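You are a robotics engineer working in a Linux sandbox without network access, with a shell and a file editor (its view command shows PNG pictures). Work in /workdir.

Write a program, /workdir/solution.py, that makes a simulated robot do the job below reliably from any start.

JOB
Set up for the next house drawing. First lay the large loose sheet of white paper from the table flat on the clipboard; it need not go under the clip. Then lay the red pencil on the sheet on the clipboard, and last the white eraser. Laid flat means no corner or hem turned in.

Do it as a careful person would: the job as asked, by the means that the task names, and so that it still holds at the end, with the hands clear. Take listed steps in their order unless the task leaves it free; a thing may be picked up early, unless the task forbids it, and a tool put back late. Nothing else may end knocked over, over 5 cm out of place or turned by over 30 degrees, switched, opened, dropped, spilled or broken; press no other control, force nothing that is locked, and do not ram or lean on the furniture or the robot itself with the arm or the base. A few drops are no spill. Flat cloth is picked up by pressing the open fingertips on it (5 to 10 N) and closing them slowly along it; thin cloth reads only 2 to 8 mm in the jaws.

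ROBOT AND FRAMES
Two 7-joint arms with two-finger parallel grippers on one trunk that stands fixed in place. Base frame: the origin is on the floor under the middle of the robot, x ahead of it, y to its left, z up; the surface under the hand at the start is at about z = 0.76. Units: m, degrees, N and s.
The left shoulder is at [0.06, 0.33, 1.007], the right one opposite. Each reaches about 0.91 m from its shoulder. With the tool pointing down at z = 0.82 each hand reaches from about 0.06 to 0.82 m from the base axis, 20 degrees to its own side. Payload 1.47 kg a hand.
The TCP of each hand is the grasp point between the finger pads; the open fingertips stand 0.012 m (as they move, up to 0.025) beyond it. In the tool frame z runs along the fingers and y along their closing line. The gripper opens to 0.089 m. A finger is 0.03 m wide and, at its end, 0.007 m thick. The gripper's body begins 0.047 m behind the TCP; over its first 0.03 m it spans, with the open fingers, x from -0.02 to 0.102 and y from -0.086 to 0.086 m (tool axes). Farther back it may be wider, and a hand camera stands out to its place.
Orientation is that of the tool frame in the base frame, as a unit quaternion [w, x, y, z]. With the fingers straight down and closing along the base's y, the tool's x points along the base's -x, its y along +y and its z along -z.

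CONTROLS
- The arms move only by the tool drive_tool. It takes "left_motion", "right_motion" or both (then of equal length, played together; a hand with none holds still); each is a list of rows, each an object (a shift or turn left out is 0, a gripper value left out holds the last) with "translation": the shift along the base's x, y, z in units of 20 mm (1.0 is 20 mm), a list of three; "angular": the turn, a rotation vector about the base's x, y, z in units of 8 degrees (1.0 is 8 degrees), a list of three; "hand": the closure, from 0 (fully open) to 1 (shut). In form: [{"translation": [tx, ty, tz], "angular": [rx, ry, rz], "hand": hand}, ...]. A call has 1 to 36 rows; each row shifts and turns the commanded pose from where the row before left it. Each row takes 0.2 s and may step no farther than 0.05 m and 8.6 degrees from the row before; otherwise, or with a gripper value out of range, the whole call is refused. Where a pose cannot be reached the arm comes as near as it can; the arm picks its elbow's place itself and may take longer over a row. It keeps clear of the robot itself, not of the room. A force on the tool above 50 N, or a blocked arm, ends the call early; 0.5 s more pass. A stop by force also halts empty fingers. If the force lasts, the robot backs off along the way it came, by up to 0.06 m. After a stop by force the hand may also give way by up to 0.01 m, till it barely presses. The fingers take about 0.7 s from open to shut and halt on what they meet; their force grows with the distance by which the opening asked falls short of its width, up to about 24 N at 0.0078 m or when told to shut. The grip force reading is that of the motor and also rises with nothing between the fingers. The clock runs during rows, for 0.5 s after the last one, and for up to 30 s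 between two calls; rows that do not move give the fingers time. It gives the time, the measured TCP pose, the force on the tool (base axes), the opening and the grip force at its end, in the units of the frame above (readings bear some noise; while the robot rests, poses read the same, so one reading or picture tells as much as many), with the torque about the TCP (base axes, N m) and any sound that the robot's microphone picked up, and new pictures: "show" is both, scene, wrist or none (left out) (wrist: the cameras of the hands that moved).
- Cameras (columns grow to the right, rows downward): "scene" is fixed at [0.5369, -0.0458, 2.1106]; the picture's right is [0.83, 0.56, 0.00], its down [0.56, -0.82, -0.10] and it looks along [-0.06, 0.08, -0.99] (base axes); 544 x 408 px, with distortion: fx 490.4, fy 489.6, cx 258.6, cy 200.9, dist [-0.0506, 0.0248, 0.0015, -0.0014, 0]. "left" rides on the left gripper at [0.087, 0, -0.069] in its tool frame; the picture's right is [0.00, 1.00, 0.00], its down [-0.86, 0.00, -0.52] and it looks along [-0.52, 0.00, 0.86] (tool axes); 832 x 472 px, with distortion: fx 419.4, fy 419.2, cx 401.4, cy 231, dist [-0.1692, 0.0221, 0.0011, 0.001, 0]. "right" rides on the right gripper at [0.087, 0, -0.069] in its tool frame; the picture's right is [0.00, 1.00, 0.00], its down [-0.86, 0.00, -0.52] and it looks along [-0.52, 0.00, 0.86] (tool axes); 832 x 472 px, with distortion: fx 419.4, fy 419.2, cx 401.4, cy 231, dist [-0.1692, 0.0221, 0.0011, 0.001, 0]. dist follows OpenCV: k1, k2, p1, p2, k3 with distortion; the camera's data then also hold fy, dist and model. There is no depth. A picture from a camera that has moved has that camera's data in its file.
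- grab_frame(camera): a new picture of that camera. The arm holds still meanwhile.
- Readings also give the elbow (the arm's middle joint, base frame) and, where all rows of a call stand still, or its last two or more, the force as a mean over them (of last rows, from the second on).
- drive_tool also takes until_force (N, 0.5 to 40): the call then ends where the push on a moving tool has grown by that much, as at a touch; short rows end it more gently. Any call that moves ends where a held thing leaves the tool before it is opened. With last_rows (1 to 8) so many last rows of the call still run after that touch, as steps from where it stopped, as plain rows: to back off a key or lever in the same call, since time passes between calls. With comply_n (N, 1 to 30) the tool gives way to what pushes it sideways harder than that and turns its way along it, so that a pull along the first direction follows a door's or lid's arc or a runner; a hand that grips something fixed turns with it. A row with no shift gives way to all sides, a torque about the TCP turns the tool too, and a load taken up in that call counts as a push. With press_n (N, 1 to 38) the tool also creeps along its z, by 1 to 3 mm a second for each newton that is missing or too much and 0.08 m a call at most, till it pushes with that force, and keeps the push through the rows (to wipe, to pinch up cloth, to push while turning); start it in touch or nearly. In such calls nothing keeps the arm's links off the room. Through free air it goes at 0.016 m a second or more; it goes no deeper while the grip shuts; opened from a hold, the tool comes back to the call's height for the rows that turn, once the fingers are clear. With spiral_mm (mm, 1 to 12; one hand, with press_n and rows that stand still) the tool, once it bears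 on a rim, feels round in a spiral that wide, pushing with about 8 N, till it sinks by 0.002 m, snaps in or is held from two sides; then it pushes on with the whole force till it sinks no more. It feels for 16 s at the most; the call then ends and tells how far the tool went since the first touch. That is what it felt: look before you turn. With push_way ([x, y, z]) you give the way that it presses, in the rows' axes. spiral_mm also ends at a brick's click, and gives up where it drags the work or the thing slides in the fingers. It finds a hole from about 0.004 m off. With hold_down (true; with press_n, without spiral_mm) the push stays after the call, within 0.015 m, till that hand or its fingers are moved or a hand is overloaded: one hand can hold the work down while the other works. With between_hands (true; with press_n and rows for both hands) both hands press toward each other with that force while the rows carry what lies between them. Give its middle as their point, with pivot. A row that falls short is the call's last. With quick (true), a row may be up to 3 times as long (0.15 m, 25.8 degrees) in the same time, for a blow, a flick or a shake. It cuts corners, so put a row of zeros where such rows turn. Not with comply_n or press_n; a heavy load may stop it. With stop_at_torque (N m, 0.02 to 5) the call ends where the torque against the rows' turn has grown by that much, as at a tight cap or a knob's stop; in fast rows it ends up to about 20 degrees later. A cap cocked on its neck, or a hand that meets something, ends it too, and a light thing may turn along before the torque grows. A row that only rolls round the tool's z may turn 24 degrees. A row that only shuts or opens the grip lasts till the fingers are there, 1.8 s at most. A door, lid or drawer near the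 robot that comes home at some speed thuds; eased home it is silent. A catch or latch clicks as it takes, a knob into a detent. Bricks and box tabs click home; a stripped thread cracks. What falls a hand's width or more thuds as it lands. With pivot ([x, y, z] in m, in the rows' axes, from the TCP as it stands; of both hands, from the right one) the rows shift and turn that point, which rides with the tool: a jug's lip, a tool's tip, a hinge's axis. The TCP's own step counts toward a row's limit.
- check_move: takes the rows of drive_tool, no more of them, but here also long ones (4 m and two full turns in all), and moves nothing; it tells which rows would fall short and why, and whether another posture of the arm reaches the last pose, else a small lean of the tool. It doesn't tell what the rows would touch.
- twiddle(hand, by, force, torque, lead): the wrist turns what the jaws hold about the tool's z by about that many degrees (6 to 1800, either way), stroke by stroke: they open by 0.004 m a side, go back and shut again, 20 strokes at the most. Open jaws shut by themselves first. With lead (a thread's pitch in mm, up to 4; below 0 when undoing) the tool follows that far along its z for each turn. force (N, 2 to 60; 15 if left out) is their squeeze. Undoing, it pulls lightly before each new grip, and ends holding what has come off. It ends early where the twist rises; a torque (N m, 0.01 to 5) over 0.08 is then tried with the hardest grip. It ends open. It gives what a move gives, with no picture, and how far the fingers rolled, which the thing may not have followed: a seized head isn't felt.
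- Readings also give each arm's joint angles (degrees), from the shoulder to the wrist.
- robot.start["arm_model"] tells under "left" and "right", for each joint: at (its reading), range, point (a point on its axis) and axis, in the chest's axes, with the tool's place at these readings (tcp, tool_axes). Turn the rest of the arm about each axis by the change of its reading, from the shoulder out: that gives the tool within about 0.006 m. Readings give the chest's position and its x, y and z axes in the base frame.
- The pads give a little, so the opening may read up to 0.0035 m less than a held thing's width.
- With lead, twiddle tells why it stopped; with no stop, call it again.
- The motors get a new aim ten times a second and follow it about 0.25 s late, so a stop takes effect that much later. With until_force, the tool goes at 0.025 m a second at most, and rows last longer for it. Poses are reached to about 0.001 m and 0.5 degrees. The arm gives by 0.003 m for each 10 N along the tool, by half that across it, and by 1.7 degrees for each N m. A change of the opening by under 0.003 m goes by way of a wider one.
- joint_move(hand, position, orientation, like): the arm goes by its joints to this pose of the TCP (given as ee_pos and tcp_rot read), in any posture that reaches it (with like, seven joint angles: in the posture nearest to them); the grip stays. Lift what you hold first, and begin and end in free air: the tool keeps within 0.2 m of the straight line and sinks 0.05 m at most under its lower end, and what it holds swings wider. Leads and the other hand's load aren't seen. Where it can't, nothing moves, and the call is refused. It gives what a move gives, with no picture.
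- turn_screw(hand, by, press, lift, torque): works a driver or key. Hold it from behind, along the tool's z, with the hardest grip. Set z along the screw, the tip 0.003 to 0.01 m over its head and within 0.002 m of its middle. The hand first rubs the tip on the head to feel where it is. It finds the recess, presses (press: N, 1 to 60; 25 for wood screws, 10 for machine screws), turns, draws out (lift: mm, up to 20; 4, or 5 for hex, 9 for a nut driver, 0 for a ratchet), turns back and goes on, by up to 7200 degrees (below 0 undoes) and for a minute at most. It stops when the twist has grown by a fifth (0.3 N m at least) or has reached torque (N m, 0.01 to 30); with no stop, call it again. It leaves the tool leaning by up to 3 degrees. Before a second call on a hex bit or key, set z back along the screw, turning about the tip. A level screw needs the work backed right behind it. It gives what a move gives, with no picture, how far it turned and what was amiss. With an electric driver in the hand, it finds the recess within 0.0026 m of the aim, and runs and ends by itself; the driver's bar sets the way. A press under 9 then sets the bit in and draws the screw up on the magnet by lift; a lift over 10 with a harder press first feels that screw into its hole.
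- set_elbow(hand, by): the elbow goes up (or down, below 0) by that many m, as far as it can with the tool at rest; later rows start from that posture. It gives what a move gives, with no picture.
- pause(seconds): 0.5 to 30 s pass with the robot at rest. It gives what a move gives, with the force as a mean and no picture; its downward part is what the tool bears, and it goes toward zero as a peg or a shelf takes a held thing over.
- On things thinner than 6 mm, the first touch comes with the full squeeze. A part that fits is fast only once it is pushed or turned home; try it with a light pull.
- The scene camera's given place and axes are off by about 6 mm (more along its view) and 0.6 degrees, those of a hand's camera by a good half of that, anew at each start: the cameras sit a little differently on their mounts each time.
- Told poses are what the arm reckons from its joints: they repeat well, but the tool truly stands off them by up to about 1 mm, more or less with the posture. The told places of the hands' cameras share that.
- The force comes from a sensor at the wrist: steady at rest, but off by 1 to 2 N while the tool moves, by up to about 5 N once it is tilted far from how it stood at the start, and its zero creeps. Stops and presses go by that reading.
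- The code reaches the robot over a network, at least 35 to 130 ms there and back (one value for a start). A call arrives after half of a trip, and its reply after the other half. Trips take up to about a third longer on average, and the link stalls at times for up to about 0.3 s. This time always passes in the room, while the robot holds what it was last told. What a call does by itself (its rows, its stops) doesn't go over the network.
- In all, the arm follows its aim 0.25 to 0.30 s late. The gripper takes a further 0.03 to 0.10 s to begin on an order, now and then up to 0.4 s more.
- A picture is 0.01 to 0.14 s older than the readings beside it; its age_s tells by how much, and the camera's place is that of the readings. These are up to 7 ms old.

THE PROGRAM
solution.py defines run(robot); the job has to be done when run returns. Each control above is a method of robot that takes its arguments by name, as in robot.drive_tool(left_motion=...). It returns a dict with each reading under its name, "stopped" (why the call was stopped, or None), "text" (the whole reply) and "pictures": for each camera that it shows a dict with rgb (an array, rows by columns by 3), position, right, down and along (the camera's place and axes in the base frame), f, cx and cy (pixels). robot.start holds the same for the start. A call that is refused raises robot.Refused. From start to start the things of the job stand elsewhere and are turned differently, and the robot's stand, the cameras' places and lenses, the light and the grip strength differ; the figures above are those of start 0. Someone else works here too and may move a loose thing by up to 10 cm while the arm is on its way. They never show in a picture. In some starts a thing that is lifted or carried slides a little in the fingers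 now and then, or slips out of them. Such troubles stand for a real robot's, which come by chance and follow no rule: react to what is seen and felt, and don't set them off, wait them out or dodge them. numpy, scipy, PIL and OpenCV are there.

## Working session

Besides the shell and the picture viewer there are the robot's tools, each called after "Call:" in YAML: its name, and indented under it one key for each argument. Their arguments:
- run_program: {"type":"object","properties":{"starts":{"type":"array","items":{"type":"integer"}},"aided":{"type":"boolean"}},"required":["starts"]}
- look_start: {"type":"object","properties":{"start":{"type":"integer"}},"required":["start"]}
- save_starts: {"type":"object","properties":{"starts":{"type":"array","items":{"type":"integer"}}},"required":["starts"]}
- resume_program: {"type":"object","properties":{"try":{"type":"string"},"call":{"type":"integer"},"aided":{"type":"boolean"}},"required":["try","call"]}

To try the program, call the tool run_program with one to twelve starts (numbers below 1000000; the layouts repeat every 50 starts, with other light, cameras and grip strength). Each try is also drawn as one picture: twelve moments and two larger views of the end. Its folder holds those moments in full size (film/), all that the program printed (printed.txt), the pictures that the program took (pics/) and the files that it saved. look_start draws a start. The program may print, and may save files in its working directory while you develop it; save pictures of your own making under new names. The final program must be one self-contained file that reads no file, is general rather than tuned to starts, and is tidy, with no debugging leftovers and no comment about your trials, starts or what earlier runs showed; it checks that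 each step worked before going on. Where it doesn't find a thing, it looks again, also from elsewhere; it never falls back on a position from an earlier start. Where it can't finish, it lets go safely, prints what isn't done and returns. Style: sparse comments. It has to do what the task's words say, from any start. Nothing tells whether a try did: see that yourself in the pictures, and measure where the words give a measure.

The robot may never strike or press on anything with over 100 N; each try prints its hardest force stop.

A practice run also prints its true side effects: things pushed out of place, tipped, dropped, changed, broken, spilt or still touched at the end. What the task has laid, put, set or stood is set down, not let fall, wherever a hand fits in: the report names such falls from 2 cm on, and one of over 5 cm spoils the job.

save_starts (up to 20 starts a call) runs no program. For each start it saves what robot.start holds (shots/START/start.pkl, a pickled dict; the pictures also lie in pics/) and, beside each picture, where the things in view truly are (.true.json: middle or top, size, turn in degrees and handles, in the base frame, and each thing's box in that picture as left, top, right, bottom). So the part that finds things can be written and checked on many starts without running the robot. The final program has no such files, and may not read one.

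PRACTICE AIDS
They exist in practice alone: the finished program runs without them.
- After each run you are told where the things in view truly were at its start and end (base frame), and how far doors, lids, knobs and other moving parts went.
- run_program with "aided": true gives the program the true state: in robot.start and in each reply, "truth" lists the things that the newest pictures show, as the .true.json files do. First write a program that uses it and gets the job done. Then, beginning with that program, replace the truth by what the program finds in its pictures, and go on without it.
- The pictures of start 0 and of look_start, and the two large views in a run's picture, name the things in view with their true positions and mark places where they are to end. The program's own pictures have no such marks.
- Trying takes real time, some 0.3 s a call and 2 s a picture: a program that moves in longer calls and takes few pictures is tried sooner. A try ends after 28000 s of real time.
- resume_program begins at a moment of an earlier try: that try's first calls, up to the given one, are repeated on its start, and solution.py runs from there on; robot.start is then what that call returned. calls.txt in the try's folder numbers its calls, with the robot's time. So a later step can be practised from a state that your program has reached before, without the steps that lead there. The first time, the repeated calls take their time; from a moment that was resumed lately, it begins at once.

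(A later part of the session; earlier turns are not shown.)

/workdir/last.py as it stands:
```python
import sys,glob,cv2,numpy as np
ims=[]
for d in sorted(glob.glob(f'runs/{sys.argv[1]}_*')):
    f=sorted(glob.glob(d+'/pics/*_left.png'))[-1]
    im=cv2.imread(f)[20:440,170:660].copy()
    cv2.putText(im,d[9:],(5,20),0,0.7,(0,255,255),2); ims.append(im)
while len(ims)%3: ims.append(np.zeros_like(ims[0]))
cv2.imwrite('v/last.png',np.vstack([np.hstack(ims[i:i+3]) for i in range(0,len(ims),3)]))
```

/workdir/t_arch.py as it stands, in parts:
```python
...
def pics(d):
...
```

View /workdir/v/last.png

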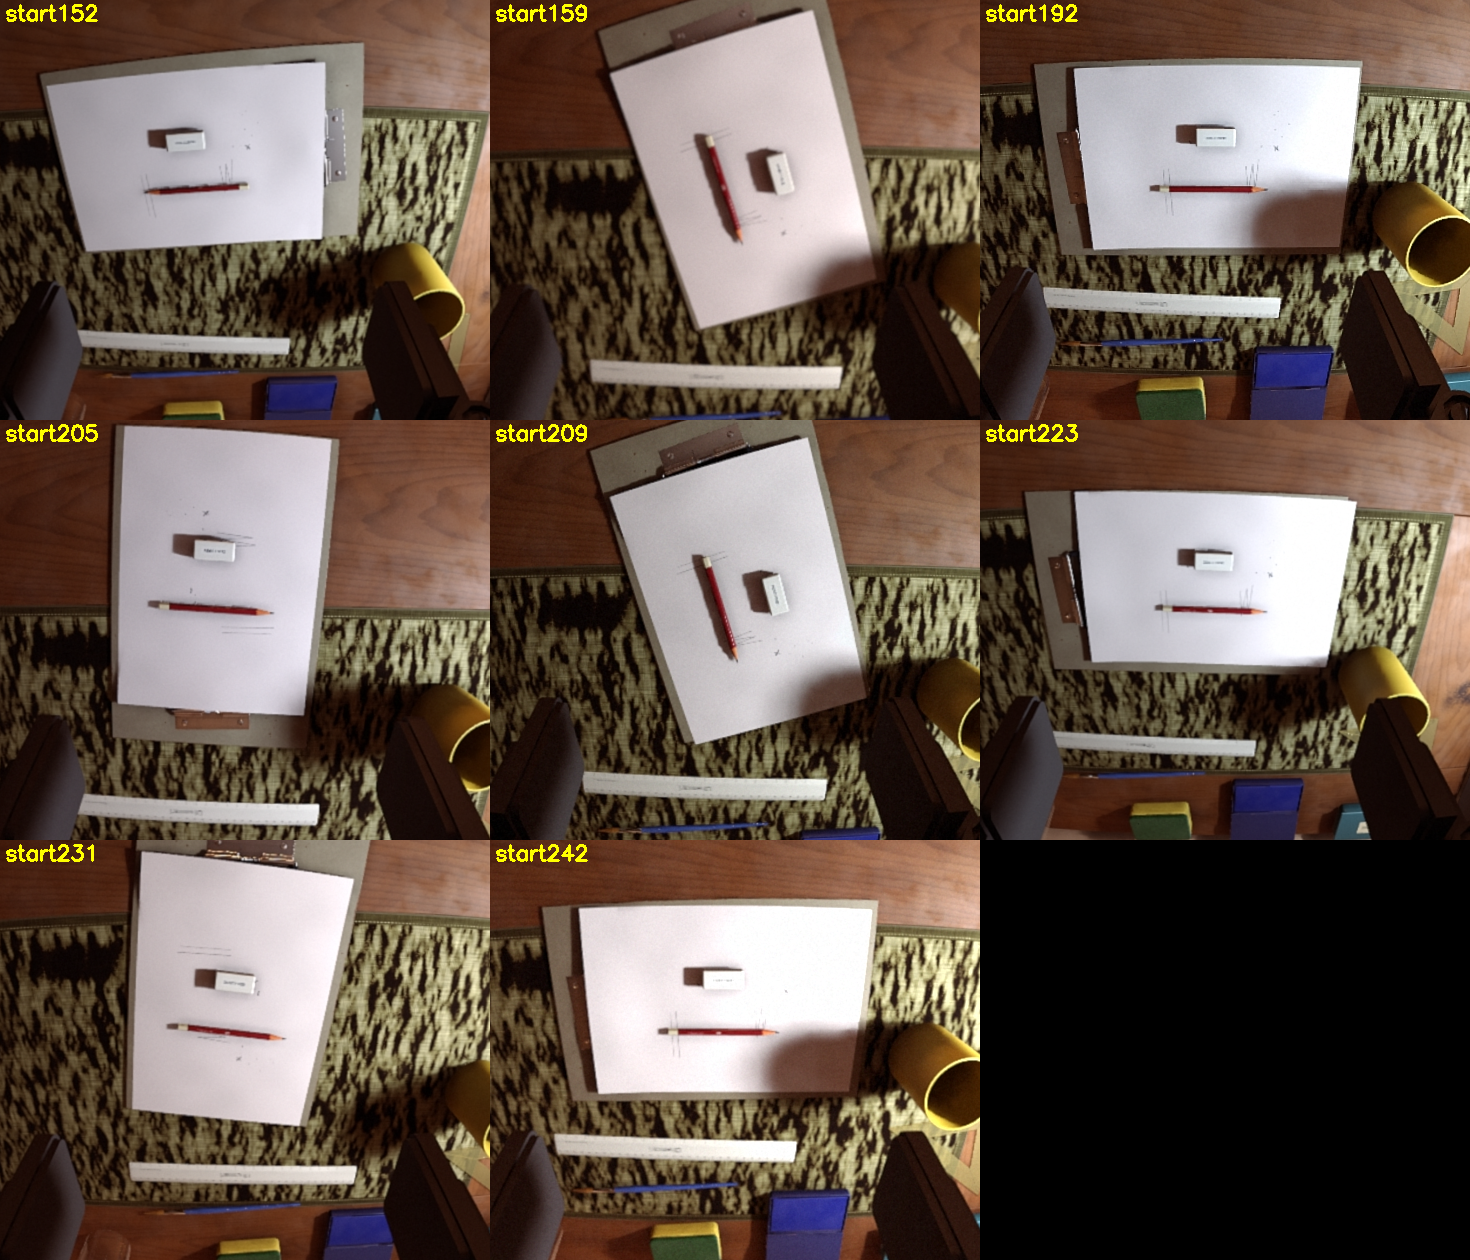

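```bash
cd /workdir && grep -n -B1 -E "\?  (pencil|survey)" runs/049_start231/log.txt | cut -c1-260 | head -24; cat > t_p.py <<'E'
import sys,numpy as np, cv2, main as M, aided as A, t_arch
r=sys.argv[1]; P=t_arch.pics('runs/'+r); ims=[]
for n in map(int,sys.argv[2:]):
    ims.append(P[n]['rgb'][...,::-1])
while len(ims)%2: ims.append(ims[0]*0)
cv2.imwrite('v/cb.png',np.vstack([np.hstack(ims[i:i+2]) for i in range(0,len(ims),2)]))
E
```

```text
10-10 spy_sv/survey/look/view grab_frame {'camera': 'left'}
11:   ?  survey {'sheet': ([0.428, -0.239], 1.0), 'clipboard': ([0.522, 0.055], 1.0), 'pencil': ([0.522, 0.468], 0.93), 'eraser': ([0.247, 0.199], 1.0), 'pot': ([0.658, 0.361], 0.91), 'lamp': ([0.552, 0.644], 0.96)} 330
--
79-61 lay_item/lies_on_sheet/locate/look/view grab_frame {'camera': 'left'}
80:   ?  pencil NONE 
--
82-63 lay_item/lies_on_sheet/locate/look/view grab_frame {'camera': 'left'}
83:   ?  pencil NONE 
--
85-65 lay_item/lies_on_sheet/locate/look/view grab_frame {'camera': 'left'}
86:   ?  pencil NONE 
--
88-67 lay_item/lies_on_sheet/locate/look/view grab_frame {'camera': 'left'}
89:   ?  pencil [0.524 0.467] 175.6 s0.95 err [-1.  1.] 1.6
--
91-69 lay_item/lies_on_sheet/locate/look/view grab_frame {'camera': 'left'}
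92:   ?  pencil NONE 
--
96-72 lay_item/aim/view grab_frame {'camera': 'left'}
97:   ?  pencil [0.523 0.467] 174.5 s1.00 err [-2.  1.] 0.5
--
106-80 lay_item/lies_on_sheet/locate/look/view grab_frame {'camera': 'left'}
107:   ?  pencil [0.469 0.449] 174.9 s0.84 err [-3. -1.] 0.9
--
```

```bash
cd /workdir && python3 t_p.py 049_start231 61 63 65 67 69 72
```

```text
(no output)
```

View /workdir/v/cb.png

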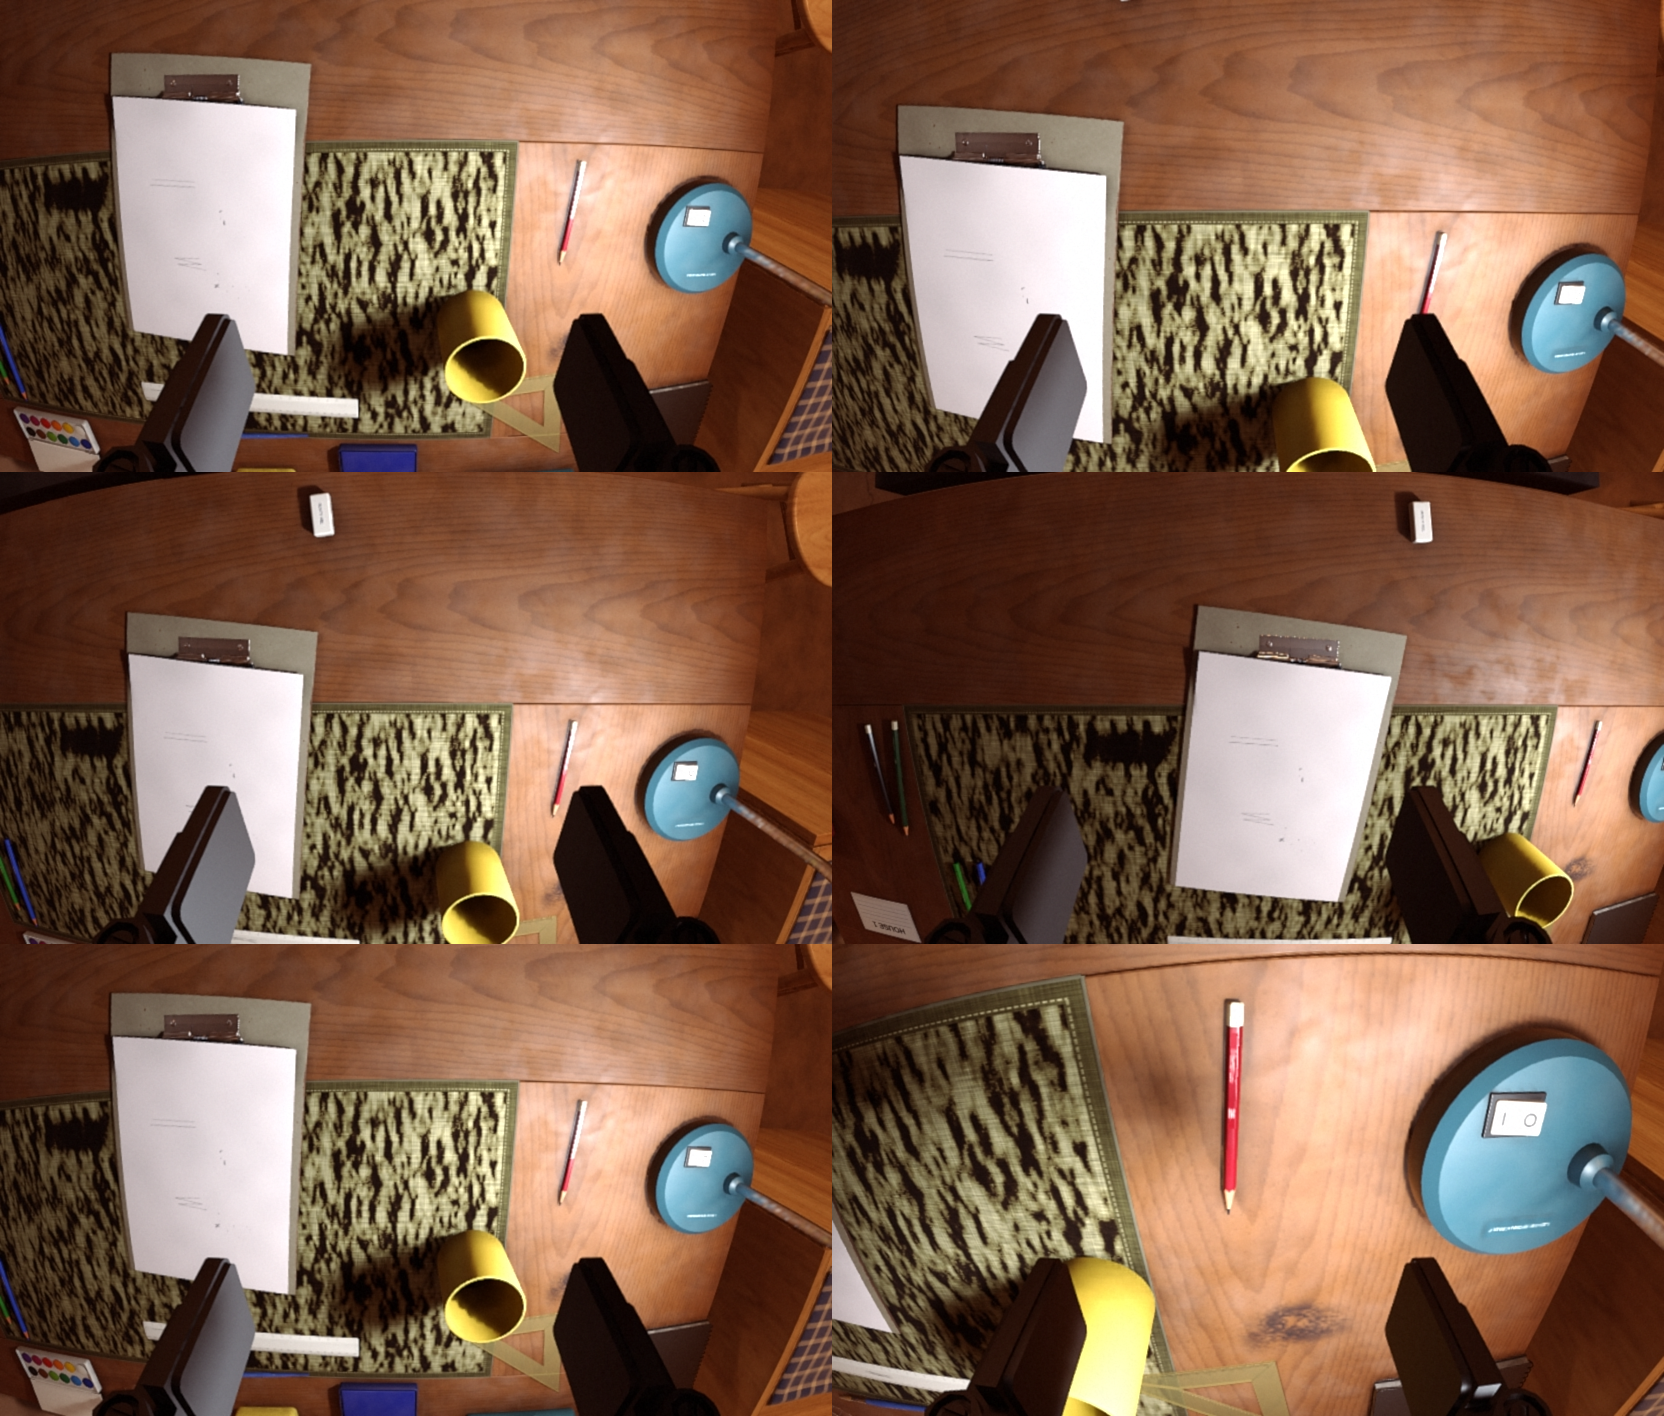

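Call:
run_program:
  starts: [250,251,258,260,261,263,264,266,267,268,269,270]
  aided: true

```text
start 250: the program ran to its end; ended at 217 s after 125 calls; force stops 0; side effects: none; picture: runs/050_start250/film.png
truly, at the start (base frame, m): scrap paper sheet middle [0.43, -0.24, 0.76], its own corners [[0.323, -0.387, 0.76], [0.533, -0.39, 0.76], [0.537, -0.093, 0.76], [0.327, -0.09, 0.76]], 100% lying open; clipboard top [0.467, 0.062, 0.763], turned -90.0 degrees; two B pencil middle [0.479, 0.346, 0.764], turned -173.0 degrees; eraser middle [0.27, 0.091, 0.766], turned 15.0 degrees; wire clip middle [0.472, 0.2, 0.765], turned to -0.8 degrees (shut -1.0, open 75.0); clipboard middle [0.471, 0.085, 0.764], turned -90.0 degrees; pencil pot middle [0.598, 0.307, 0.81], turned -90.0 degrees
truly, at the end (base frame, m): scrap paper sheet middle [0.472, 0.067, 0.764], its own corners [[0.363, -0.079, 0.763], [0.573, -0.084, 0.763], [0.58, 0.213, 0.768], [0.37, 0.218, 0.77]], 100% lying open; clipboard top [0.467, 0.062, 0.763], turned -90.0 degrees; two B pencil middle [0.502, 0.066, 0.767], turned -92.0 degrees; eraser middle [0.441, 0.069, 0.769], turned 89.0 degrees; clipboard middle [0.471, 0.085, 0.764], turned -90.0 degrees; hard pencil middle [0.491, -0.5, 0.764], turned -8.0 degrees; soft pencil middle [0.486, -0.535, 0.764], turned 3.0 degrees; pencil pot middle [0.598, 0.307, 0.81], turned -90.0 degrees; colour pencil middle [0.691, -0.4, 0.764], turned -2.0 degrees; colour pencil middle [0.681, -0.435, 0.764], turned 1.0 degrees; long ruler middle [0.729, 0.01, 0.761], turned 88.0 degrees
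truly, parts that move: wire clip turns from -1 (shut) to 75 (open) degrees: -0.8 at the start, -0.8 to -0.8 on the way, -0.8 at the end; shavings drawer slides from 0 (shut) to 50 (open) mm: 0 at the start, 0 to 0 on the way, 0 at the end; lamp head turns from -25 (shut) to 20 (open) degrees: 0 at the start, 0 to 0 on the way, 0 at the end; lamp switch turns from -10 (shut) to 10 (open) degrees: 10 at the start, 10 to 10 on the way, 10 at the end; tin lid turns from 0 (shut) to 110 (open) degrees: -0 at the start, -0 to -0 on the way, -0 at the end; ink pad lid turns from 0 (shut) to 172 (open) degrees: 172 at the start, 172 to 172 on the way, 172 at the end

start 251: the program ran to its end; ended at 204 s after 108 calls; force stops 0; side effects: none; picture: runs/050_start251/film.png
truly, at the start (base frame, m): scrap paper sheet middle [0.48, -0.29, 0.76], its own corners [[0.373, -0.437, 0.76], [0.583, -0.44, 0.76], [0.587, -0.143, 0.76], [0.377, -0.14, 0.76]], 100% lying open; clipboard top [0.553, 0.007, 0.763], turned 166.0 degrees; two B pencil middle [0.56, 0.176, 0.764], turned 176.0 degrees; eraser middle [0.495, 0.264, 0.766], turned -23.0 degrees; lamp head middle [0.6, 0.564, 1.061], turned to 0.0 degrees (shut -25.0, open 20.0); pencil pot middle [0.68, 0.257, 0.81], turned -90.0 degrees; clipboard middle [0.575, -0.002, 0.764], turned 166.0 degrees; lamp switch middle [0.568, 0.557, 0.793], turned to 10.0 degrees (shut -10.0, open 10.0); wire clip middle [0.686, -0.03, 0.765], turned to -0.8 degrees (shut -1.0, open 75.0); drawing lamp middle [0.6, 0.585, 0.922], turned -90.0 degrees
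truly, at the end (base frame, m): scrap paper sheet middle [0.545, 0.002, 0.764], its own corners [[0.665, -0.135, 0.767], [0.714, 0.069, 0.769], [0.426, 0.139, 0.763], [0.377, -0.066, 0.763]], 100% lying open; clipboard top [0.553, 0.007, 0.763], turned 166.0 degrees; two B pencil middle [0.573, -0.002, 0.767], turned -103.0 degrees; eraser middle [0.514, 0.009, 0.769], turned -103.0 degrees; clipboard middle [0.575, -0.002, 0.764], turned 166.0 degrees; wire clip middle [0.686, -0.03, 0.765], turned to -0.8 degrees (shut -1.0, open 75.0); hard pencil middle [0.573, -0.55, 0.764], turned -8.0 degrees; soft pencil middle [0.568, -0.585, 0.764], turned 3.0 degrees
truly, parts that move: lamp head turns from -25 (shut) to 20 (open) degrees: 0 at the start, 0 to 0 on the way, 0 at the end; lamp switch turns from -10 (shut) to 10 (open) degrees: 10 at the start, 10 to 10 on the way, 10 at the end; wire clip turns from -1 (shut) to 75 (open) degrees: -0.8 at the start, -0.8 to -0.8 on the way, -0.8 at the end; shavings drawer slides from 0 (shut) to 50 (open) mm: 0 at the start, 0 to 0 on the way, 0 at the end; ink pad lid turns from 0 (shut) to 172 (open) degrees: 172 at the start, 172 to 172 on the way, 172 at the end

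start 258: the program ran to its end; ended at 219 s after 116 calls; force stops 0; side effects: none; picture: runs/050_start258/film.png
truly, at the start (base frame, m): scrap paper sheet middle [0.48, -0.29, 0.76], its own corners [[0.373, -0.437, 0.76], [0.583, -0.44, 0.76], [0.587, -0.143, 0.76], [0.377, -0.14, 0.76]], 100% lying open; clipboard top [0.524, 0.012, 0.763], turned -90.0 degrees; two B pencil middle [0.314, 0.486, 0.764], turned -13.0 degrees; eraser middle [0.3, 0.05, 0.766], turned 171.0 degrees; wire clip middle [0.529, 0.15, 0.765], turned to -0.8 degrees (shut -1.0, open 75.0); lamp head middle [0.6, 0.564, 1.061], turned to 0.0 degrees (shut -25.0, open 20.0); clipboard middle [0.528, 0.035, 0.764], turned -90.0 degrees; pencil pot middle [0.655, 0.257, 0.81], turned -90.0 degrees
truly, at the end (base frame, m): scrap paper sheet middle [0.529, 0.013, 0.764], its own corners [[0.423, -0.134, 0.763], [0.633, -0.136, 0.763], [0.636, 0.161, 0.768], [0.426, 0.163, 0.77]], 100% lying open; clipboard top [0.524, 0.012, 0.763], turned -90.0 degrees; two B pencil middle [0.561, 0.024, 0.767], turned 89.0 degrees; eraser middle [0.503, 0.013, 0.769], turned -91.0 degrees; clipboard middle [0.528, 0.035, 0.764], turned -90.0 degrees; hard pencil middle [0.548, -0.55, 0.764], turned -8.0 degrees; soft pencil middle [0.543, -0.585, 0.764], turned 3.0 degrees; pencil pot middle [0.655, 0.257, 0.81], turned -90.0 degrees
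truly, parts that move: wire clip turns from -1 (shut) to 75 (open) degrees: -0.8 at the start, -0.8 to -0.8 on the way, -0.8 at the end; lamp head turns from -25 (shut) to 20 (open) degrees: 0 at the start, 0 to 0 on the way, 0 at the end; shavings drawer slides from 0 (shut) to 50 (open) mm: 0 at the start, 0 to 0 on the way, 0 at the end; lamp switch turns from -10 (shut) to 10 (open) degrees: 10 at the start, 10 to 10 on the way, 10 at the end; ink pad lid turns from 0 (shut) to 172 (open) degrees: 172 at the start, 172 to 172 on the way, 172 at the end

start 260: the program ran to its end; ended at 274 s after 153 calls; force stops 0; side effects: none; picture: runs/050_start260/film.png
truly, at the start (base frame, m): scrap paper sheet middle [0.43, -0.24, 0.76], its own corners [[0.323, -0.387, 0.76], [0.533, -0.39, 0.76], [0.537, -0.093, 0.76], [0.327, -0.09, 0.76]], 100% lying open; clipboard top [0.432, 0.087, 0.763], turned -174.0 degrees; two B pencil middle [0.211, 0.223, 0.764], turned 80.0 degrees; eraser middle [0.395, 0.306, 0.766], turned 22.0 degrees; clipboard middle [0.456, 0.086, 0.764], turned -174.0 degrees; pencil pot middle [0.603, 0.307, 0.81], turned -90.0 degrees; wire clip middle [0.57, 0.097, 0.765], turned to -0.8 degrees (shut -1.0, open 75.0); long ruler middle [0.734, 0.01, 0.761], turned 88.0 degrees; lamp switch middle [0.518, 0.607, 0.793], turned to 10.0 degrees (shut -10.0, open 10.0); art brush middle [0.796, -0.02, 0.765], turned -87.0 degrees; drawing lamp middle [0.55, 0.635, 0.922], turned -90.0 degrees; broad set square middle [0.769, 0.369, 0.761], turned -82.0 degrees
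truly, at the end (base frame, m): scrap paper sheet middle [0.436, 0.085, 0.764], its own corners [[0.279, 0.177, 0.763], [0.297, -0.032, 0.763], [0.593, -0.007, 0.768], [0.575, 0.202, 0.769]], 100% lying open; clipboard top [0.432, 0.087, 0.763], turned -174.0 degrees; two B pencil middle [0.467, 0.093, 0.767], turned 95.0 degrees; eraser middle [0.405, 0.087, 0.769], turned 95.0 degrees; clipboard middle [0.456, 0.086, 0.764], turned -174.0 degrees; hard pencil middle [0.496, -0.5, 0.764], turned -8.0 degrees; soft pencil middle [0.491, -0.535, 0.764], turned 3.0 degrees; pencil pot middle [0.603, 0.307, 0.81], turned -90.0 degrees; colour pencil middle [0.696, -0.4, 0.764], turned -2.0 degrees; colour pencil middle [0.686, -0.435, 0.764], turned 1.0 degrees
truly, parts that move: wire clip turns from -1 (shut) to 75 (open) degrees: -0.8 at the start, -0.8 to -0.8 on the way, -0.8 at the end; lamp switch turns from -10 (shut) to 10 (open) degrees: 10 at the start, 10 to 10 on the way, 10 at the end; shavings drawer slides from 0 (shut) to 50 (open) mm: 0 at the start, 0 to 0 on the way, 0 at the end; lamp head turns from -25 (shut) to 20 (open) degrees: 0 at the start, 0 to 0 on the way, 0 at the end

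start 261: the program ran to its end; ended at 243 s after 131 calls; force stops 0; side effects: none; picture: runs/050_start261/film.png
truly, at the start (base frame, m): scrap paper sheet middle [0.48, -0.24, 0.76], its own corners [[0.374, -0.388, 0.76], [0.584, -0.389, 0.76], [0.585, -0.092, 0.76], [0.376, -0.091, 0.76]], 100% lying open; clipboard top [0.509, 0.028, 0.763], turned 4.0 degrees; two B pencil middle [0.345, 0.251, 0.764], turned -3.0 degrees; eraser middle [0.35, 0.35, 0.766], turned 62.0 degrees; pencil pot middle [0.628, 0.307, 0.81], turned -90.0 degrees; wire clip middle [0.371, 0.022, 0.765], turned to -0.8 degrees (shut -1.0, open 75.0); lamp switch middle [0.568, 0.607, 0.793], turned to 10.0 degrees (shut -10.0, open 10.0); clipboard middle [0.485, 0.03, 0.764], turned 4.0 degrees; drawing lamp middle [0.6, 0.635, 0.922], turned -90.0 degrees; broad set square middle [0.794, 0.369, 0.761], turned -82.0 degrees
truly, at the end (base frame, m): scrap paper sheet middle [0.509, 0.027, 0.764], its own corners [[0.353, 0.121, 0.769], [0.368, -0.089, 0.769], [0.665, -0.067, 0.763], [0.649, 0.142, 0.763]], 100% lying open; clipboard top [0.509, 0.028, 0.763], turned 4.0 degrees; two B pencil middle [0.521, 0.053, 0.767], turned 86.0 degrees; eraser middle [0.454, 0.073, 0.769], turned 95.0 degrees; clipboard middle [0.485, 0.03, 0.764], turned 4.0 degrees; wire clip middle [0.371, 0.022, 0.765], turned to -0.8 degrees (shut -1.0, open 75.0); hard pencil middle [0.521, -0.5, 0.764], turned -8.0 degrees; soft pencil middle [0.516, -0.535, 0.764], turned 3.0 degrees; pencil pot middle [0.628, 0.307, 0.81], turned -90.0 degrees
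truly, parts that move: wire clip turns from -1 (shut) to 75 (open) degrees: -0.8 at the start, -0.8 to -0.8 on the way, -0.8 at the end; lamp switch turns from -10 (shut) to 10 (open) degrees: 10 at the start, 10 to 10 on the way, 10 at the end; lamp head turns from -25 (shut) to 20 (open) degrees: 0 at the start, 0 to 0 on the way, 0 at the end; shavings drawer slides from 0 (shut) to 50 (open) mm: 0 at the start, 0 to 0 on the way, 0 at the end; ink pad lid turns from 0 (shut) to 172 (open) degrees: 172 at the start, 172 to 172 on the way, 172 at the end

start 263: the program ran to its end; ended at 221 s after 127 calls; force stops 0; side effects: none; picture: runs/050_start263/film.png
truly, at the start (base frame, m): scrap paper sheet middle [0.43, -0.24, 0.76], its own corners [[0.323, -0.387, 0.76], [0.533, -0.39, 0.76], [0.537, -0.093, 0.76], [0.327, -0.09, 0.76]], 100% lying open; clipboard top [0.488, 0.108, 0.763], turned 178.0 degrees; two B pencil middle [0.287, 0.407, 0.764], turned -11.0 degrees; eraser middle [0.341, 0.333, 0.766], turned 103.0 degrees; lamp head middle [0.55, 0.614, 1.061], turned to 0.0 degrees (shut -25.0, open 20.0); clipboard middle [0.511, 0.104, 0.764], turned 178.0 degrees; wire clip middle [0.626, 0.099, 0.765], turned to -0.8 degrees (shut -1.0, open 75.0); pencil pot middle [0.631, 0.307, 0.81], turned -90.0 degrees; long ruler middle [0.762, 0.01, 0.761], turned 88.0 degrees; lamp switch middle [0.518, 0.607, 0.793], turned to 10.0 degrees (shut -10.0, open 10.0); art brush middle [0.824, -0.02, 0.765], turned -87.0 degrees; drawing lamp middle [0.55, 0.635, 0.922], turned -90.0 degrees
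truly, at the end (base frame, m): scrap paper sheet middle [0.486, 0.1, 0.764], its own corners [[0.629, -0.012, 0.767], [0.639, 0.198, 0.77], [0.343, 0.212, 0.763], [0.333, 0.003, 0.763]], 100% lying open; clipboard top [0.488, 0.108, 0.763], turned 178.0 degrees; two B pencil middle [0.516, 0.101, 0.767], turned 87.0 degrees; eraser middle [0.457, 0.098, 0.769], turned 87.0 degrees; clipboard middle [0.511, 0.104, 0.764], turned 178.0 degrees; hard pencil middle [0.524, -0.5, 0.764], turned -8.0 degrees; soft pencil middle [0.519, -0.535, 0.764], turned 3.0 degrees; pencil pot middle [0.631, 0.307, 0.81], turned -90.0 degrees
truly, parts that move: lamp head turns from -25 (shut) to 20 (open) degrees: 0 at the start, 0 to 0 on the way, 0 at the end; wire clip turns from -1 (shut) to 75 (open) degrees: -0.8 at the start, -0.8 to -0.8 on the way, -0.8 at the end; lamp switch turns from -10 (shut) to 10 (open) degrees: 10 at the start, 10 to 10 on the way, 10 at the end; shavings drawer slides from 0 (shut) to 50 (open) mm: 0 at the start, 0 to 0 on the way, 0 at the end; ink pad lid turns from 0 (shut) to 172 (open) degrees: 172 at the start, 172 to 172 on the way, 172 at the end

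start 264: the program ran to its end; ended at 204 s after 111 calls; force stops 0; side effects: none; picture: runs/050_start264/film.png
truly, at the start (base frame, m): scrap paper sheet middle [0.43, -0.29, 0.76], its own corners [[0.323, -0.437, 0.76], [0.533, -0.44, 0.76], [0.537, -0.143, 0.76], [0.327, -0.14, 0.76]], 100% lying open; clipboard top [0.382, 0.039, 0.763], turned 179.0 degrees; two B pencil middle [0.487, 0.254, 0.764], turned -111.0 degrees; eraser middle [0.399, 0.277, 0.766], turned 2.0 degrees; lamp head middle [0.55, 0.564, 1.061], turned to 0.0 degrees (shut -25.0, open 20.0); pencil pot middle [0.598, 0.257, 0.81], turned -90.0 degrees; clipboard middle [0.405, 0.035, 0.764], turned 179.0 degrees; wire clip middle [0.52, 0.032, 0.765], turned to -0.8 degrees (shut -1.0, open 75.0)
truly, at the end (base frame, m): scrap paper sheet middle [0.386, 0.035, 0.764], its own corners [[0.531, -0.074, 0.768], [0.537, 0.136, 0.77], [0.24, 0.144, 0.763], [0.234, -0.066, 0.763]], 100% lying open; clipboard top [0.382, 0.039, 0.763], turned 179.0 degrees; two B pencil middle [0.417, 0.03, 0.767], turned -92.0 degrees; eraser middle [0.356, 0.031, 0.769], turned 89.0 degrees; clipboard middle [0.405, 0.035, 0.764], turned 179.0 degrees; hard pencil middle [0.491, -0.55, 0.764], turned -8.0 degrees; soft pencil middle [0.486, -0.585, 0.764], turned 3.0 degrees; pencil pot middle [0.598, 0.257, 0.81], turned -90.0 degrees; colour pencil middle [0.691, -0.45, 0.764], turned -2.0 degrees; colour pencil middle [0.681, -0.485, 0.764], turned 1.0 degrees
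truly, parts that move: lamp head turns from -25 (shut) to 20 (open) degrees: 0 at the start, 0 to 0 on the way, 0 at the end; wire clip turns from -1 (shut) to 75 (open) degrees: -0.8 at the start, -0.8 to -0.8 on the way, -0.8 at the end; lamp switch turns from -10 (shut) to 10 (open) degrees: 10 at the start, 10 to 10 on the way, 10 at the end; ink pad lid turns from 0 (shut) to 172 (open) degrees: 172 at the start, 172 to 172 on the way, 172 at the end

start 266: the program ran to its end; ended at 244 s after 138 calls; force stops 0; side effects: none; picture: runs/050_start266/film.png
truly, at the start (base frame, m): scrap paper sheet middle [0.43, -0.34, 0.76], its own corners [[0.323, -0.487, 0.76], [0.533, -0.49, 0.76], [0.537, -0.193, 0.76], [0.327, -0.19, 0.76]], 100% lying open; clipboard top [0.461, 0.003, 0.763], turned 176.0 degrees; two B pencil middle [0.463, 0.309, 0.764], turned -48.0 degrees; eraser middle [0.256, -0.109, 0.766], turned 36.0 degrees; clipboard middle [0.484, -0.002, 0.764], turned 176.0 degrees; pencil pot middle [0.583, 0.207, 0.81], turned -90.0 degrees; wire clip middle [0.598, -0.012, 0.765], turned to -0.8 degrees (shut -1.0, open 75.0); lamp head middle [0.55, 0.514, 1.061], turned to 0.0 degrees (shut -25.0, open 20.0)
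truly, at the end (base frame, m): scrap paper sheet middle [0.472, -0.002, 0.764], its own corners [[0.61, -0.119, 0.768], [0.628, 0.09, 0.77], [0.333, 0.115, 0.763], [0.315, -0.094, 0.763]], 100% lying open; clipboard top [0.461, 0.003, 0.763], turned 176.0 degrees; two B pencil middle [0.503, -0.009, 0.767], turned -95.0 degrees; eraser middle [0.443, -0.005, 0.769], turned 84.0 degrees; clipboard middle [0.484, -0.002, 0.764], turned 176.0 degrees; pencil pot middle [0.583, 0.207, 0.81], turned -90.0 degrees; hard pencil middle [0.476, -0.6, 0.764], turned -8.0 degrees; soft pencil middle [0.471, -0.635, 0.764], turned 3.0 degrees; long ruler middle [0.714, -0.09, 0.761], turned 88.0 degrees; colour pencil middle [0.676, -0.5, 0.764], turned -2.0 degrees; colour pencil middle [0.666, -0.535, 0.764], turned 1.0 degrees
truly, parts that move: wire clip turns from -1 (shut) to 75 (open) degrees: -0.8 at the start, -0.8 to -0.8 on the way, -0.8 at the end; lamp head turns from -25 (shut) to 20 (open) degrees: 0 at the start, 0 to 0 on the way, 0 at the end; lamp switch turns from -10 (shut) to 10 (open) degrees: 10 at the start, 10 to 10 on the way, 10 at the end; ink pad lid turns from 0 (shut) to 172 (open) degrees: 172 at the start, 172 to 172 on the way, 172 at the end; tin lid turns from 0 (shut) to 110 (open) degrees: -0 at the start, -0 to -0 on the way, -0 at the end

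start 267: the program ran to its end; ended at 228 s after 118 calls; force stops 0; side effects: none; picture: runs/050_start267/film.png
truly, at the start (base frame, m): scrap paper sheet middle [0.43, -0.24, 0.76], its own corners [[0.323, -0.387, 0.76], [0.533, -0.39, 0.76], [0.537, -0.093, 0.76], [0.327, -0.09, 0.76]], 100% lying open; clipboard top [0.536, 0.088, 0.763], turned -178.0 degrees; two B pencil middle [0.266, 0.346, 0.764], turned 130.0 degrees; eraser middle [0.316, 0.203, 0.766], turned 102.0 degrees; clipboard middle [0.559, 0.085, 0.764], turned -178.0 degrees; lamp head middle [0.55, 0.614, 1.061], turned to 0.0 degrees (shut -25.0, open 20.0); pencil pot middle [0.657, 0.351, 0.81], turned -90.0 degrees; wire clip middle [0.674, 0.088, 0.765], turned to -0.8 degrees (shut -1.0, open 75.0)
truly, at the end (base frame, m): scrap paper sheet middle [0.535, 0.085, 0.764], its own corners [[0.385, 0.188, 0.763], [0.388, -0.022, 0.763], [0.685, -0.018, 0.768], [0.682, 0.192, 0.769]], 100% lying open; clipboard top [0.536, 0.088, 0.763], turned -178.0 degrees; two B pencil middle [0.561, 0.089, 0.767], turned 90.0 degrees; eraser middle [0.502, 0.089, 0.769], turned 91.0 degrees; hard pencil middle [0.55, -0.456, 0.764], turned -8.0 degrees; clipboard middle [0.559, 0.085, 0.764], turned -178.0 degrees; soft pencil middle [0.545, -0.491, 0.764], turned 3.0 degrees
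truly, parts that move: lamp head turns from -25 (shut) to 20 (open) degrees: 0 at the start, 0 to 0 on the way, 0 at the end; wire clip turns from -1 (shut) to 75 (open) degrees: -0.8 at the start, -0.8 to -0.8 on the way, -0.8 at the end; shavings drawer slides from 0 (shut) to 50 (open) mm: 0 at the start, 0 to 0 on the way, 0 at the end; lamp switch turns from -10 (shut) to 10 (open) degrees: 10 at the start, 10 to 10 on the way, 10 at the end; ink pad lid turns from 0 (shut) to 172 (open) degrees: 172 at the start, 172 to 172 on the way, 172 at the end

start 268: the program ran to its end; ended at 207 s after 110 calls; force stops 0; side effects: none; picture: runs/050_start268/film.png
truly, at the start (base frame, m): scrap paper sheet middle [0.43, -0.29, 0.76], its own corners [[0.323, -0.437, 0.76], [0.533, -0.44, 0.76], [0.537, -0.143, 0.76], [0.327, -0.14, 0.76]], 100% lying open; clipboard top [0.536, -0.01, 0.763], turned -2.0 degrees; two B pencil middle [0.325, 0.291, 0.764], turned -30.0 degrees; eraser middle [0.228, 0.142, 0.766], turned -95.0 degrees; wire clip middle [0.399, 0.001, 0.765], turned to -0.8 degrees (shut -1.0, open 75.0); clipboard middle [0.513, -0.005, 0.764], turned -2.0 degrees; pencil pot middle [0.605, 0.257, 0.81], turned -90.0 degrees; lamp head middle [0.55, 0.564, 1.061], turned to 0.0 degrees (shut -25.0, open 20.0); long ruler middle [0.736, -0.04, 0.761], turned 88.0 degrees; art brush middle [0.798, -0.07, 0.765], turned -87.0 degrees; lamp switch middle [0.518, 0.557, 0.793], turned to 10.0 degrees (shut -10.0, open 10.0)
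truly, at the end (base frame, m): scrap paper sheet middle [0.541, -0.004, 0.764], its own corners [[0.395, 0.104, 0.768], [0.39, -0.106, 0.769], [0.686, -0.113, 0.763], [0.692, 0.097, 0.763]], 100% lying open; clipboard top [0.536, -0.01, 0.763], turned -2.0 degrees; two B pencil middle [0.57, 0.002, 0.767], turned -91.0 degrees; eraser middle [0.511, 0.002, 0.769], turned -92.0 degrees; clipboard middle [0.513, -0.005, 0.764], turned -2.0 degrees; wire clip middle [0.399, 0.001, 0.765], turned to -0.8 degrees (shut -1.0, open 75.0); hard pencil middle [0.498, -0.55, 0.764], turned -8.0 degrees; soft pencil middle [0.493, -0.585, 0.764], turned 3.0 degrees; pencil pot middle [0.605, 0.257, 0.81], turned -90.0 degrees; colour pencil middle [0.698, -0.45, 0.764], turned -2.0 degrees; long ruler middle [0.736, -0.04, 0.761], turned 88.0 degrees; colour pencil middle [0.688, -0.485, 0.764], turned 1.0 degrees
truly, parts that move: wire clip turns from -1 (shut) to 75 (open) degrees: -0.8 at the start, -0.8 to -0.8 on the way, -0.8 at the end; lamp head turns from -25 (shut) to 20 (open) degrees: 0 at the start, 0 to 0 on the way, 0 at the end; lamp switch turns from -10 (shut) to 10 (open) degrees: 10 at the start, 10 to 10 on the way, 10 at the end; shavings drawer slides from 0 (shut) to 50 (open) mm: 0 at the start, 0 to 0 on the way, 0 at the end; ink pad lid turns from 0 (shut) to 172 (open) degrees: 172 at the start, 172 to 172 on the way, 172 at the end

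start 269: the program ran to its end; ended at 224 s after 125 calls; force stops 0; side effects: none; picture: runs/050_start269/film.png
truly, at the start (base frame, m): scrap paper sheet middle [0.43, -0.29, 0.76], its own corners [[0.323, -0.437, 0.76], [0.533, -0.44, 0.76], [0.537, -0.143, 0.76], [0.327, -0.14, 0.76]], 100% lying open; clipboard top [0.505, -0.011, 0.763], turned 0.0 degrees; two B pencil middle [0.366, 0.355, 0.764], turned -135.0 degrees; eraser middle [0.427, 0.246, 0.766], turned -132.0 degrees; clipboard middle [0.482, -0.007, 0.764], turned 0.0 degrees; wire clip middle [0.367, -0.007, 0.765], turned to -0.8 degrees (shut -1.0, open 75.0); pencil pot middle [0.599, 0.257, 0.81], turned -90.0 degrees; long ruler middle [0.73, -0.04, 0.761], turned 88.0 degrees; lamp head middle [0.55, 0.564, 1.061], turned to 0.0 degrees (shut -25.0, open 20.0); art brush middle [0.792, -0.07, 0.765], turned -87.0 degrees; broad set square middle [0.765, 0.319, 0.761], turned -82.0 degrees; lamp switch middle [0.518, 0.557, 0.793], turned to 10.0 degrees (shut -10.0, open 10.0)
truly, at the end (base frame, m): scrap paper sheet middle [0.501, -0.012, 0.764], its own corners [[0.649, -0.119, 0.763], [0.651, 0.091, 0.763], [0.354, 0.095, 0.769], [0.352, -0.115, 0.769]], 100% lying open; clipboard top [0.505, -0.011, 0.763], turned 0.0 degrees; two B pencil middle [0.531, -0.019, 0.767], turned -90.0 degrees; eraser middle [0.471, -0.014, 0.769], turned -90.0 degrees; clipboard middle [0.482, -0.007, 0.764], turned 0.0 degrees; hard pencil middle [0.492, -0.55, 0.764], turned -8.0 degrees; soft pencil middle [0.487, -0.585, 0.764], turned 3.0 degrees; pencil pot middle [0.599, 0.257, 0.81], turned -90.0 degrees; colour pencil middle [0.692, -0.45, 0.764],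 turned -2.0 degrees; long ruler middle [0.73, -0.04, 0.761], turned 88.0 degrees; colour pencil middle [0.682, -0.485, 0.764], turned 1.0 degrees
truly, parts that move: wire clip turns from -1 (shut) to 75 (open) degrees: -0.8 at the start, -0.8 to -0.8 on the way, -0.8 at the end; lamp head turns from -25 (shut) to 20 (open) degrees: 0 at the start, 0 to 0 on the way, 0 at the end; lamp switch turns from -10 (shut) to 10 (open) degrees: 10 at the start, 10 to 10 on the way, 10 at the end; shavings drawer slides from 0 (shut) to 50 (open) mm: 0 at the start, 0 to 0 on the way, 0 at the end; ink pad lid turns from 0 (shut) to 172 (open) degrees: 172 at the start, 172 to 172 on the way, 172 at the end

start 270: the program ran to its end; ended at 257 s after 143 calls; force stops 0; side effects: none; picture: runs/050_start270/film.png
truly, at the start (base frame, m): scrap paper sheet middle [0.43, -0.34, 0.76], its own corners [[0.323, -0.487, 0.76], [0.533, -0.49, 0.76], [0.537, -0.193, 0.76], [0.327, -0.19, 0.76]], 100% lying open; clipboard top [0.576, -0.004, 0.763], turned 4.0 degrees; two B pencil middle [0.525, 0.301, 0.764], turned 100.0 degrees; eraser middle [0.254, 0.224, 0.766], turned 171.0 degrees; wire clip middle [0.438, -0.01, 0.765], turned to -0.8 degrees (shut -1.0, open 75.0); pencil pot middle [0.657, 0.234, 0.81], turned -90.0 degrees; clipboard middle [0.552, -0.002, 0.764], turned 4.0 degrees; lamp switch middle [0.518, 0.507, 0.793], turned to 10.0 degrees (shut -10.0, open 10.0); drawing lamp middle [0.55, 0.535, 0.922], turned -90.0 degrees
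truly, at the end (base frame, m): scrap paper sheet middle [0.568, 0.005, 0.764], its own corners [[0.414, 0.102, 0.768], [0.426, -0.108, 0.771], [0.722, -0.091, 0.763], [0.71, 0.118, 0.763]], 100% lying open; clipboard top [0.576, -0.004, 0.763], turned 4.0 degrees; two B pencil middle [0.599, 0.012, 0.767], turned 93.0 degrees; eraser middle [0.539, 0.004, 0.769], turned -87.0 degrees; clipboard middle [0.552, -0.002, 0.764], turned 4.0 degrees; hard pencil middle [0.55, -0.573, 0.764], turned -8.0 degrees; soft pencil middle [0.545, -0.608, 0.764], turned 3.0 degrees; pencil pot middle [0.657, 0.234, 0.81], turned -90.0 degrees
truly, parts that move: wire clip turns from -1 (shut) to 75 (open) degrees: -0.8 at the start, -0.8 to -0.8 on the way, -0.8 at the end; lamp switch turns from -10 (shut) to 10 (open) degrees: 10 at the start, 10 to 10 on the way, 10 at the end; lamp head turns from -25 (shut) to 20 (open) degrees: 0 at the start, 0 to 0 on the way, 0 at the end; ink pad lid turns from 0 (shut) to 172 (open) degrees: 172 at the start, 172 to 172 on the way, 172 at the end; tin lid turns from 0 (shut) to 110 (open) degrees: -0 at the start, -0 to -0 on the way, -0 at the end
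```

```bash
cd /workdir; sh odd.sh 050; python3 last.py 050
```

```text
== runs/050_start250 
  JM31; e0.0050; e-0.0030; pencil off 0.000 yaw 7 tilt 0 w 0.008; MISS; pencil off 0.000 yaw 5 tilt 0 w 0.008; down0.7921; eraser off 0.000 yaw 15 tilt 0 w 0.02; down0.7913 | min ez 1.05
== runs/050_start251 
  JM30; e-0.0010; e-0.0060; pencil off 0.000 yaw -2 tilt 0 w 0.008; down0.791; ERR:clipboard [ 0.56 -0.002] 166.2 s0.69 err [-15. 0.] 0.2; eraser off 0.000 yaw 157 tilt 0 w 0.02; down0.791; JM101; ERR:clipboard [ 0.56 -0.002] 166.2 s0.69 err [-15. 0.] 0.2 | min ez 1.03
== runs/050_start258 
  e0.0030; e-0.0040; NUDGE; JM70; pencil off 0.000 yaw -13 tilt 0 w 0.008; down0.7914; eraser off 0.000 yaw -9 tilt 0 w 0.02; down0.7918 | min ez 1.07
== runs/050_start260 
  ERR:sheet [ 0.425 -0.248] 89.2 s0.98 err [-5. -8.] 0.0; JM30; e0.0090; e0.0020; NUDGE; JM70; pencil off 0.000 yaw 81 tilt -7 w 0.008; SHORT@79 158.1 lay_item/pick/touch; pencil off 0.000 yaw 80 tilt -14 w 0.008; down0.7937; eraser off 0.000 yaw 22 tilt 0 w 0.02; SLIP@117; eraser off 0.000 yaw 24 tilt 0 w 0.02; down0.7903 | min ez 1.09
== runs/050_start261 
  JM7; e-0.0040; e-0.0040; e-0.0040; e-0.0040; e-0.0040; e-0.0120; pencil off 0.000 yaw -4 tilt 0 w 0.008; SLIP@96; eraser off 0.000 yaw 62 tilt 0 w 0.02; down0.7911 | min ez 1.1
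== runs/050_start263 
  JM30; e-0.0030; e-0.0110; JM63; pencil off 0.000 yaw -13 tilt 0 w 0.008; MISS; pencil off 0.000 yaw -13 tilt 0 w 0.008; down0.7924; eraser off 0.000 yaw 103 tilt 0 w 0.02; down0.7922 | min ez 1.05
== runs/050_start264 
  e0.0010; e-0.0070; pencil off -0.039 yaw 69 tilt 0 w 0.008; down0.7926; JM78; eraser off 0.000 yaw 2 tilt 0 w 0.02; down0.7914 | min ez 1.1
== runs/050_start266 
  ERR:clipboard [ 0.492 -0.01 ] 175.0 s0.78 err [ 8. -8.] -1.0; ERR:clipboard [ 0.493 -0.01 ] 175.0 s0.79 err [ 9. -8.] -1.0; JM30; e-0.0020; e-0.0080; e-0.0100; ERR:clipboard [ 0.493 -0.01 ] 175.0 s0.79 err [ 9. -8.] -1.0; ERR:sheet [ 0.472 -0.016] 174.8 s0.89 err [-0. -8.] -0.2; NUDGE; ERR:clipboard [ 0.493 -0.01 ] 175.0 s0.79 err [ 9. -8.] -1.0; ERR:sheet [ 0.471 -0.01 ] 175.0 s0.88 err [-0. -8.] -0.1; pencil off 0.013 yaw 132 tilt 0 w 0.008; MISS; JM90; pencil off 0.000 yaw 137 tilt 0 w 0.008; down0.7925; ERR:clipboard [ 0.493 -0.01 ] 175.0 s0.79 err [ 9. -8.] -1.0; ERR:sheet [ 0.472 -0.01 ] 175.0 s0.88 err [ 0. -8.] -0.2; eraser off 0.000 yaw 36 tilt 0 w 0.02; down0.7923; ERR:clipboard [ 0.493 -0.01 ] 175.0 s0.79 err [ 9. -8.] -1.0; ERR:sheet [ 0.471 -0.01 ] 175.0 s0.88 err [-0. -8.] -0.2 | min ez 1.09
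== runs/050_start267 
  JM30; e0.0070; e0.0000; NUDGE; JM70; pencil off 0.000 yaw 131 tilt 0 w 0.008; down0.7923; eraser off 0.000 yaw 102 tilt 0 w 0.02; down0.7928 | min ez 1.06
== runs/050_start268 
  e0.0030; e-0.0030; JM62; pencil off 0.000 yaw 149 tilt 0 w 0.008; down0.792; eraser off 0.000 yaw 85 tilt 0 w 0.02; down0.7919 | min ez 1.09
== runs/050_start269 
  JM29; JM33; e-0.0050; e-0.0140; pencil off 0.000 yaw 44 tilt 0 w 0.008; MISS; pencil off 0.000 yaw 51 tilt 0 w 0.008; down0.7928; eraser off 0.000 yaw 47 tilt 0 w 0.02; down0.7932 | min ez 1.09
== runs/050_start270 
  e0.0040; e-0.0020; e-0.0040; pencil off 0.000 yaw 101 tilt 0 w 0.008; pencil off 0.000 yaw 102 tilt 0 w 0.008; MISS; pencil off 0.000 yaw 99 tilt 0 w 0.008; down0.7933; eraser off 0.000 yaw -10 tilt 0 w 0.02; down0.7923 | min ez 1.09
```

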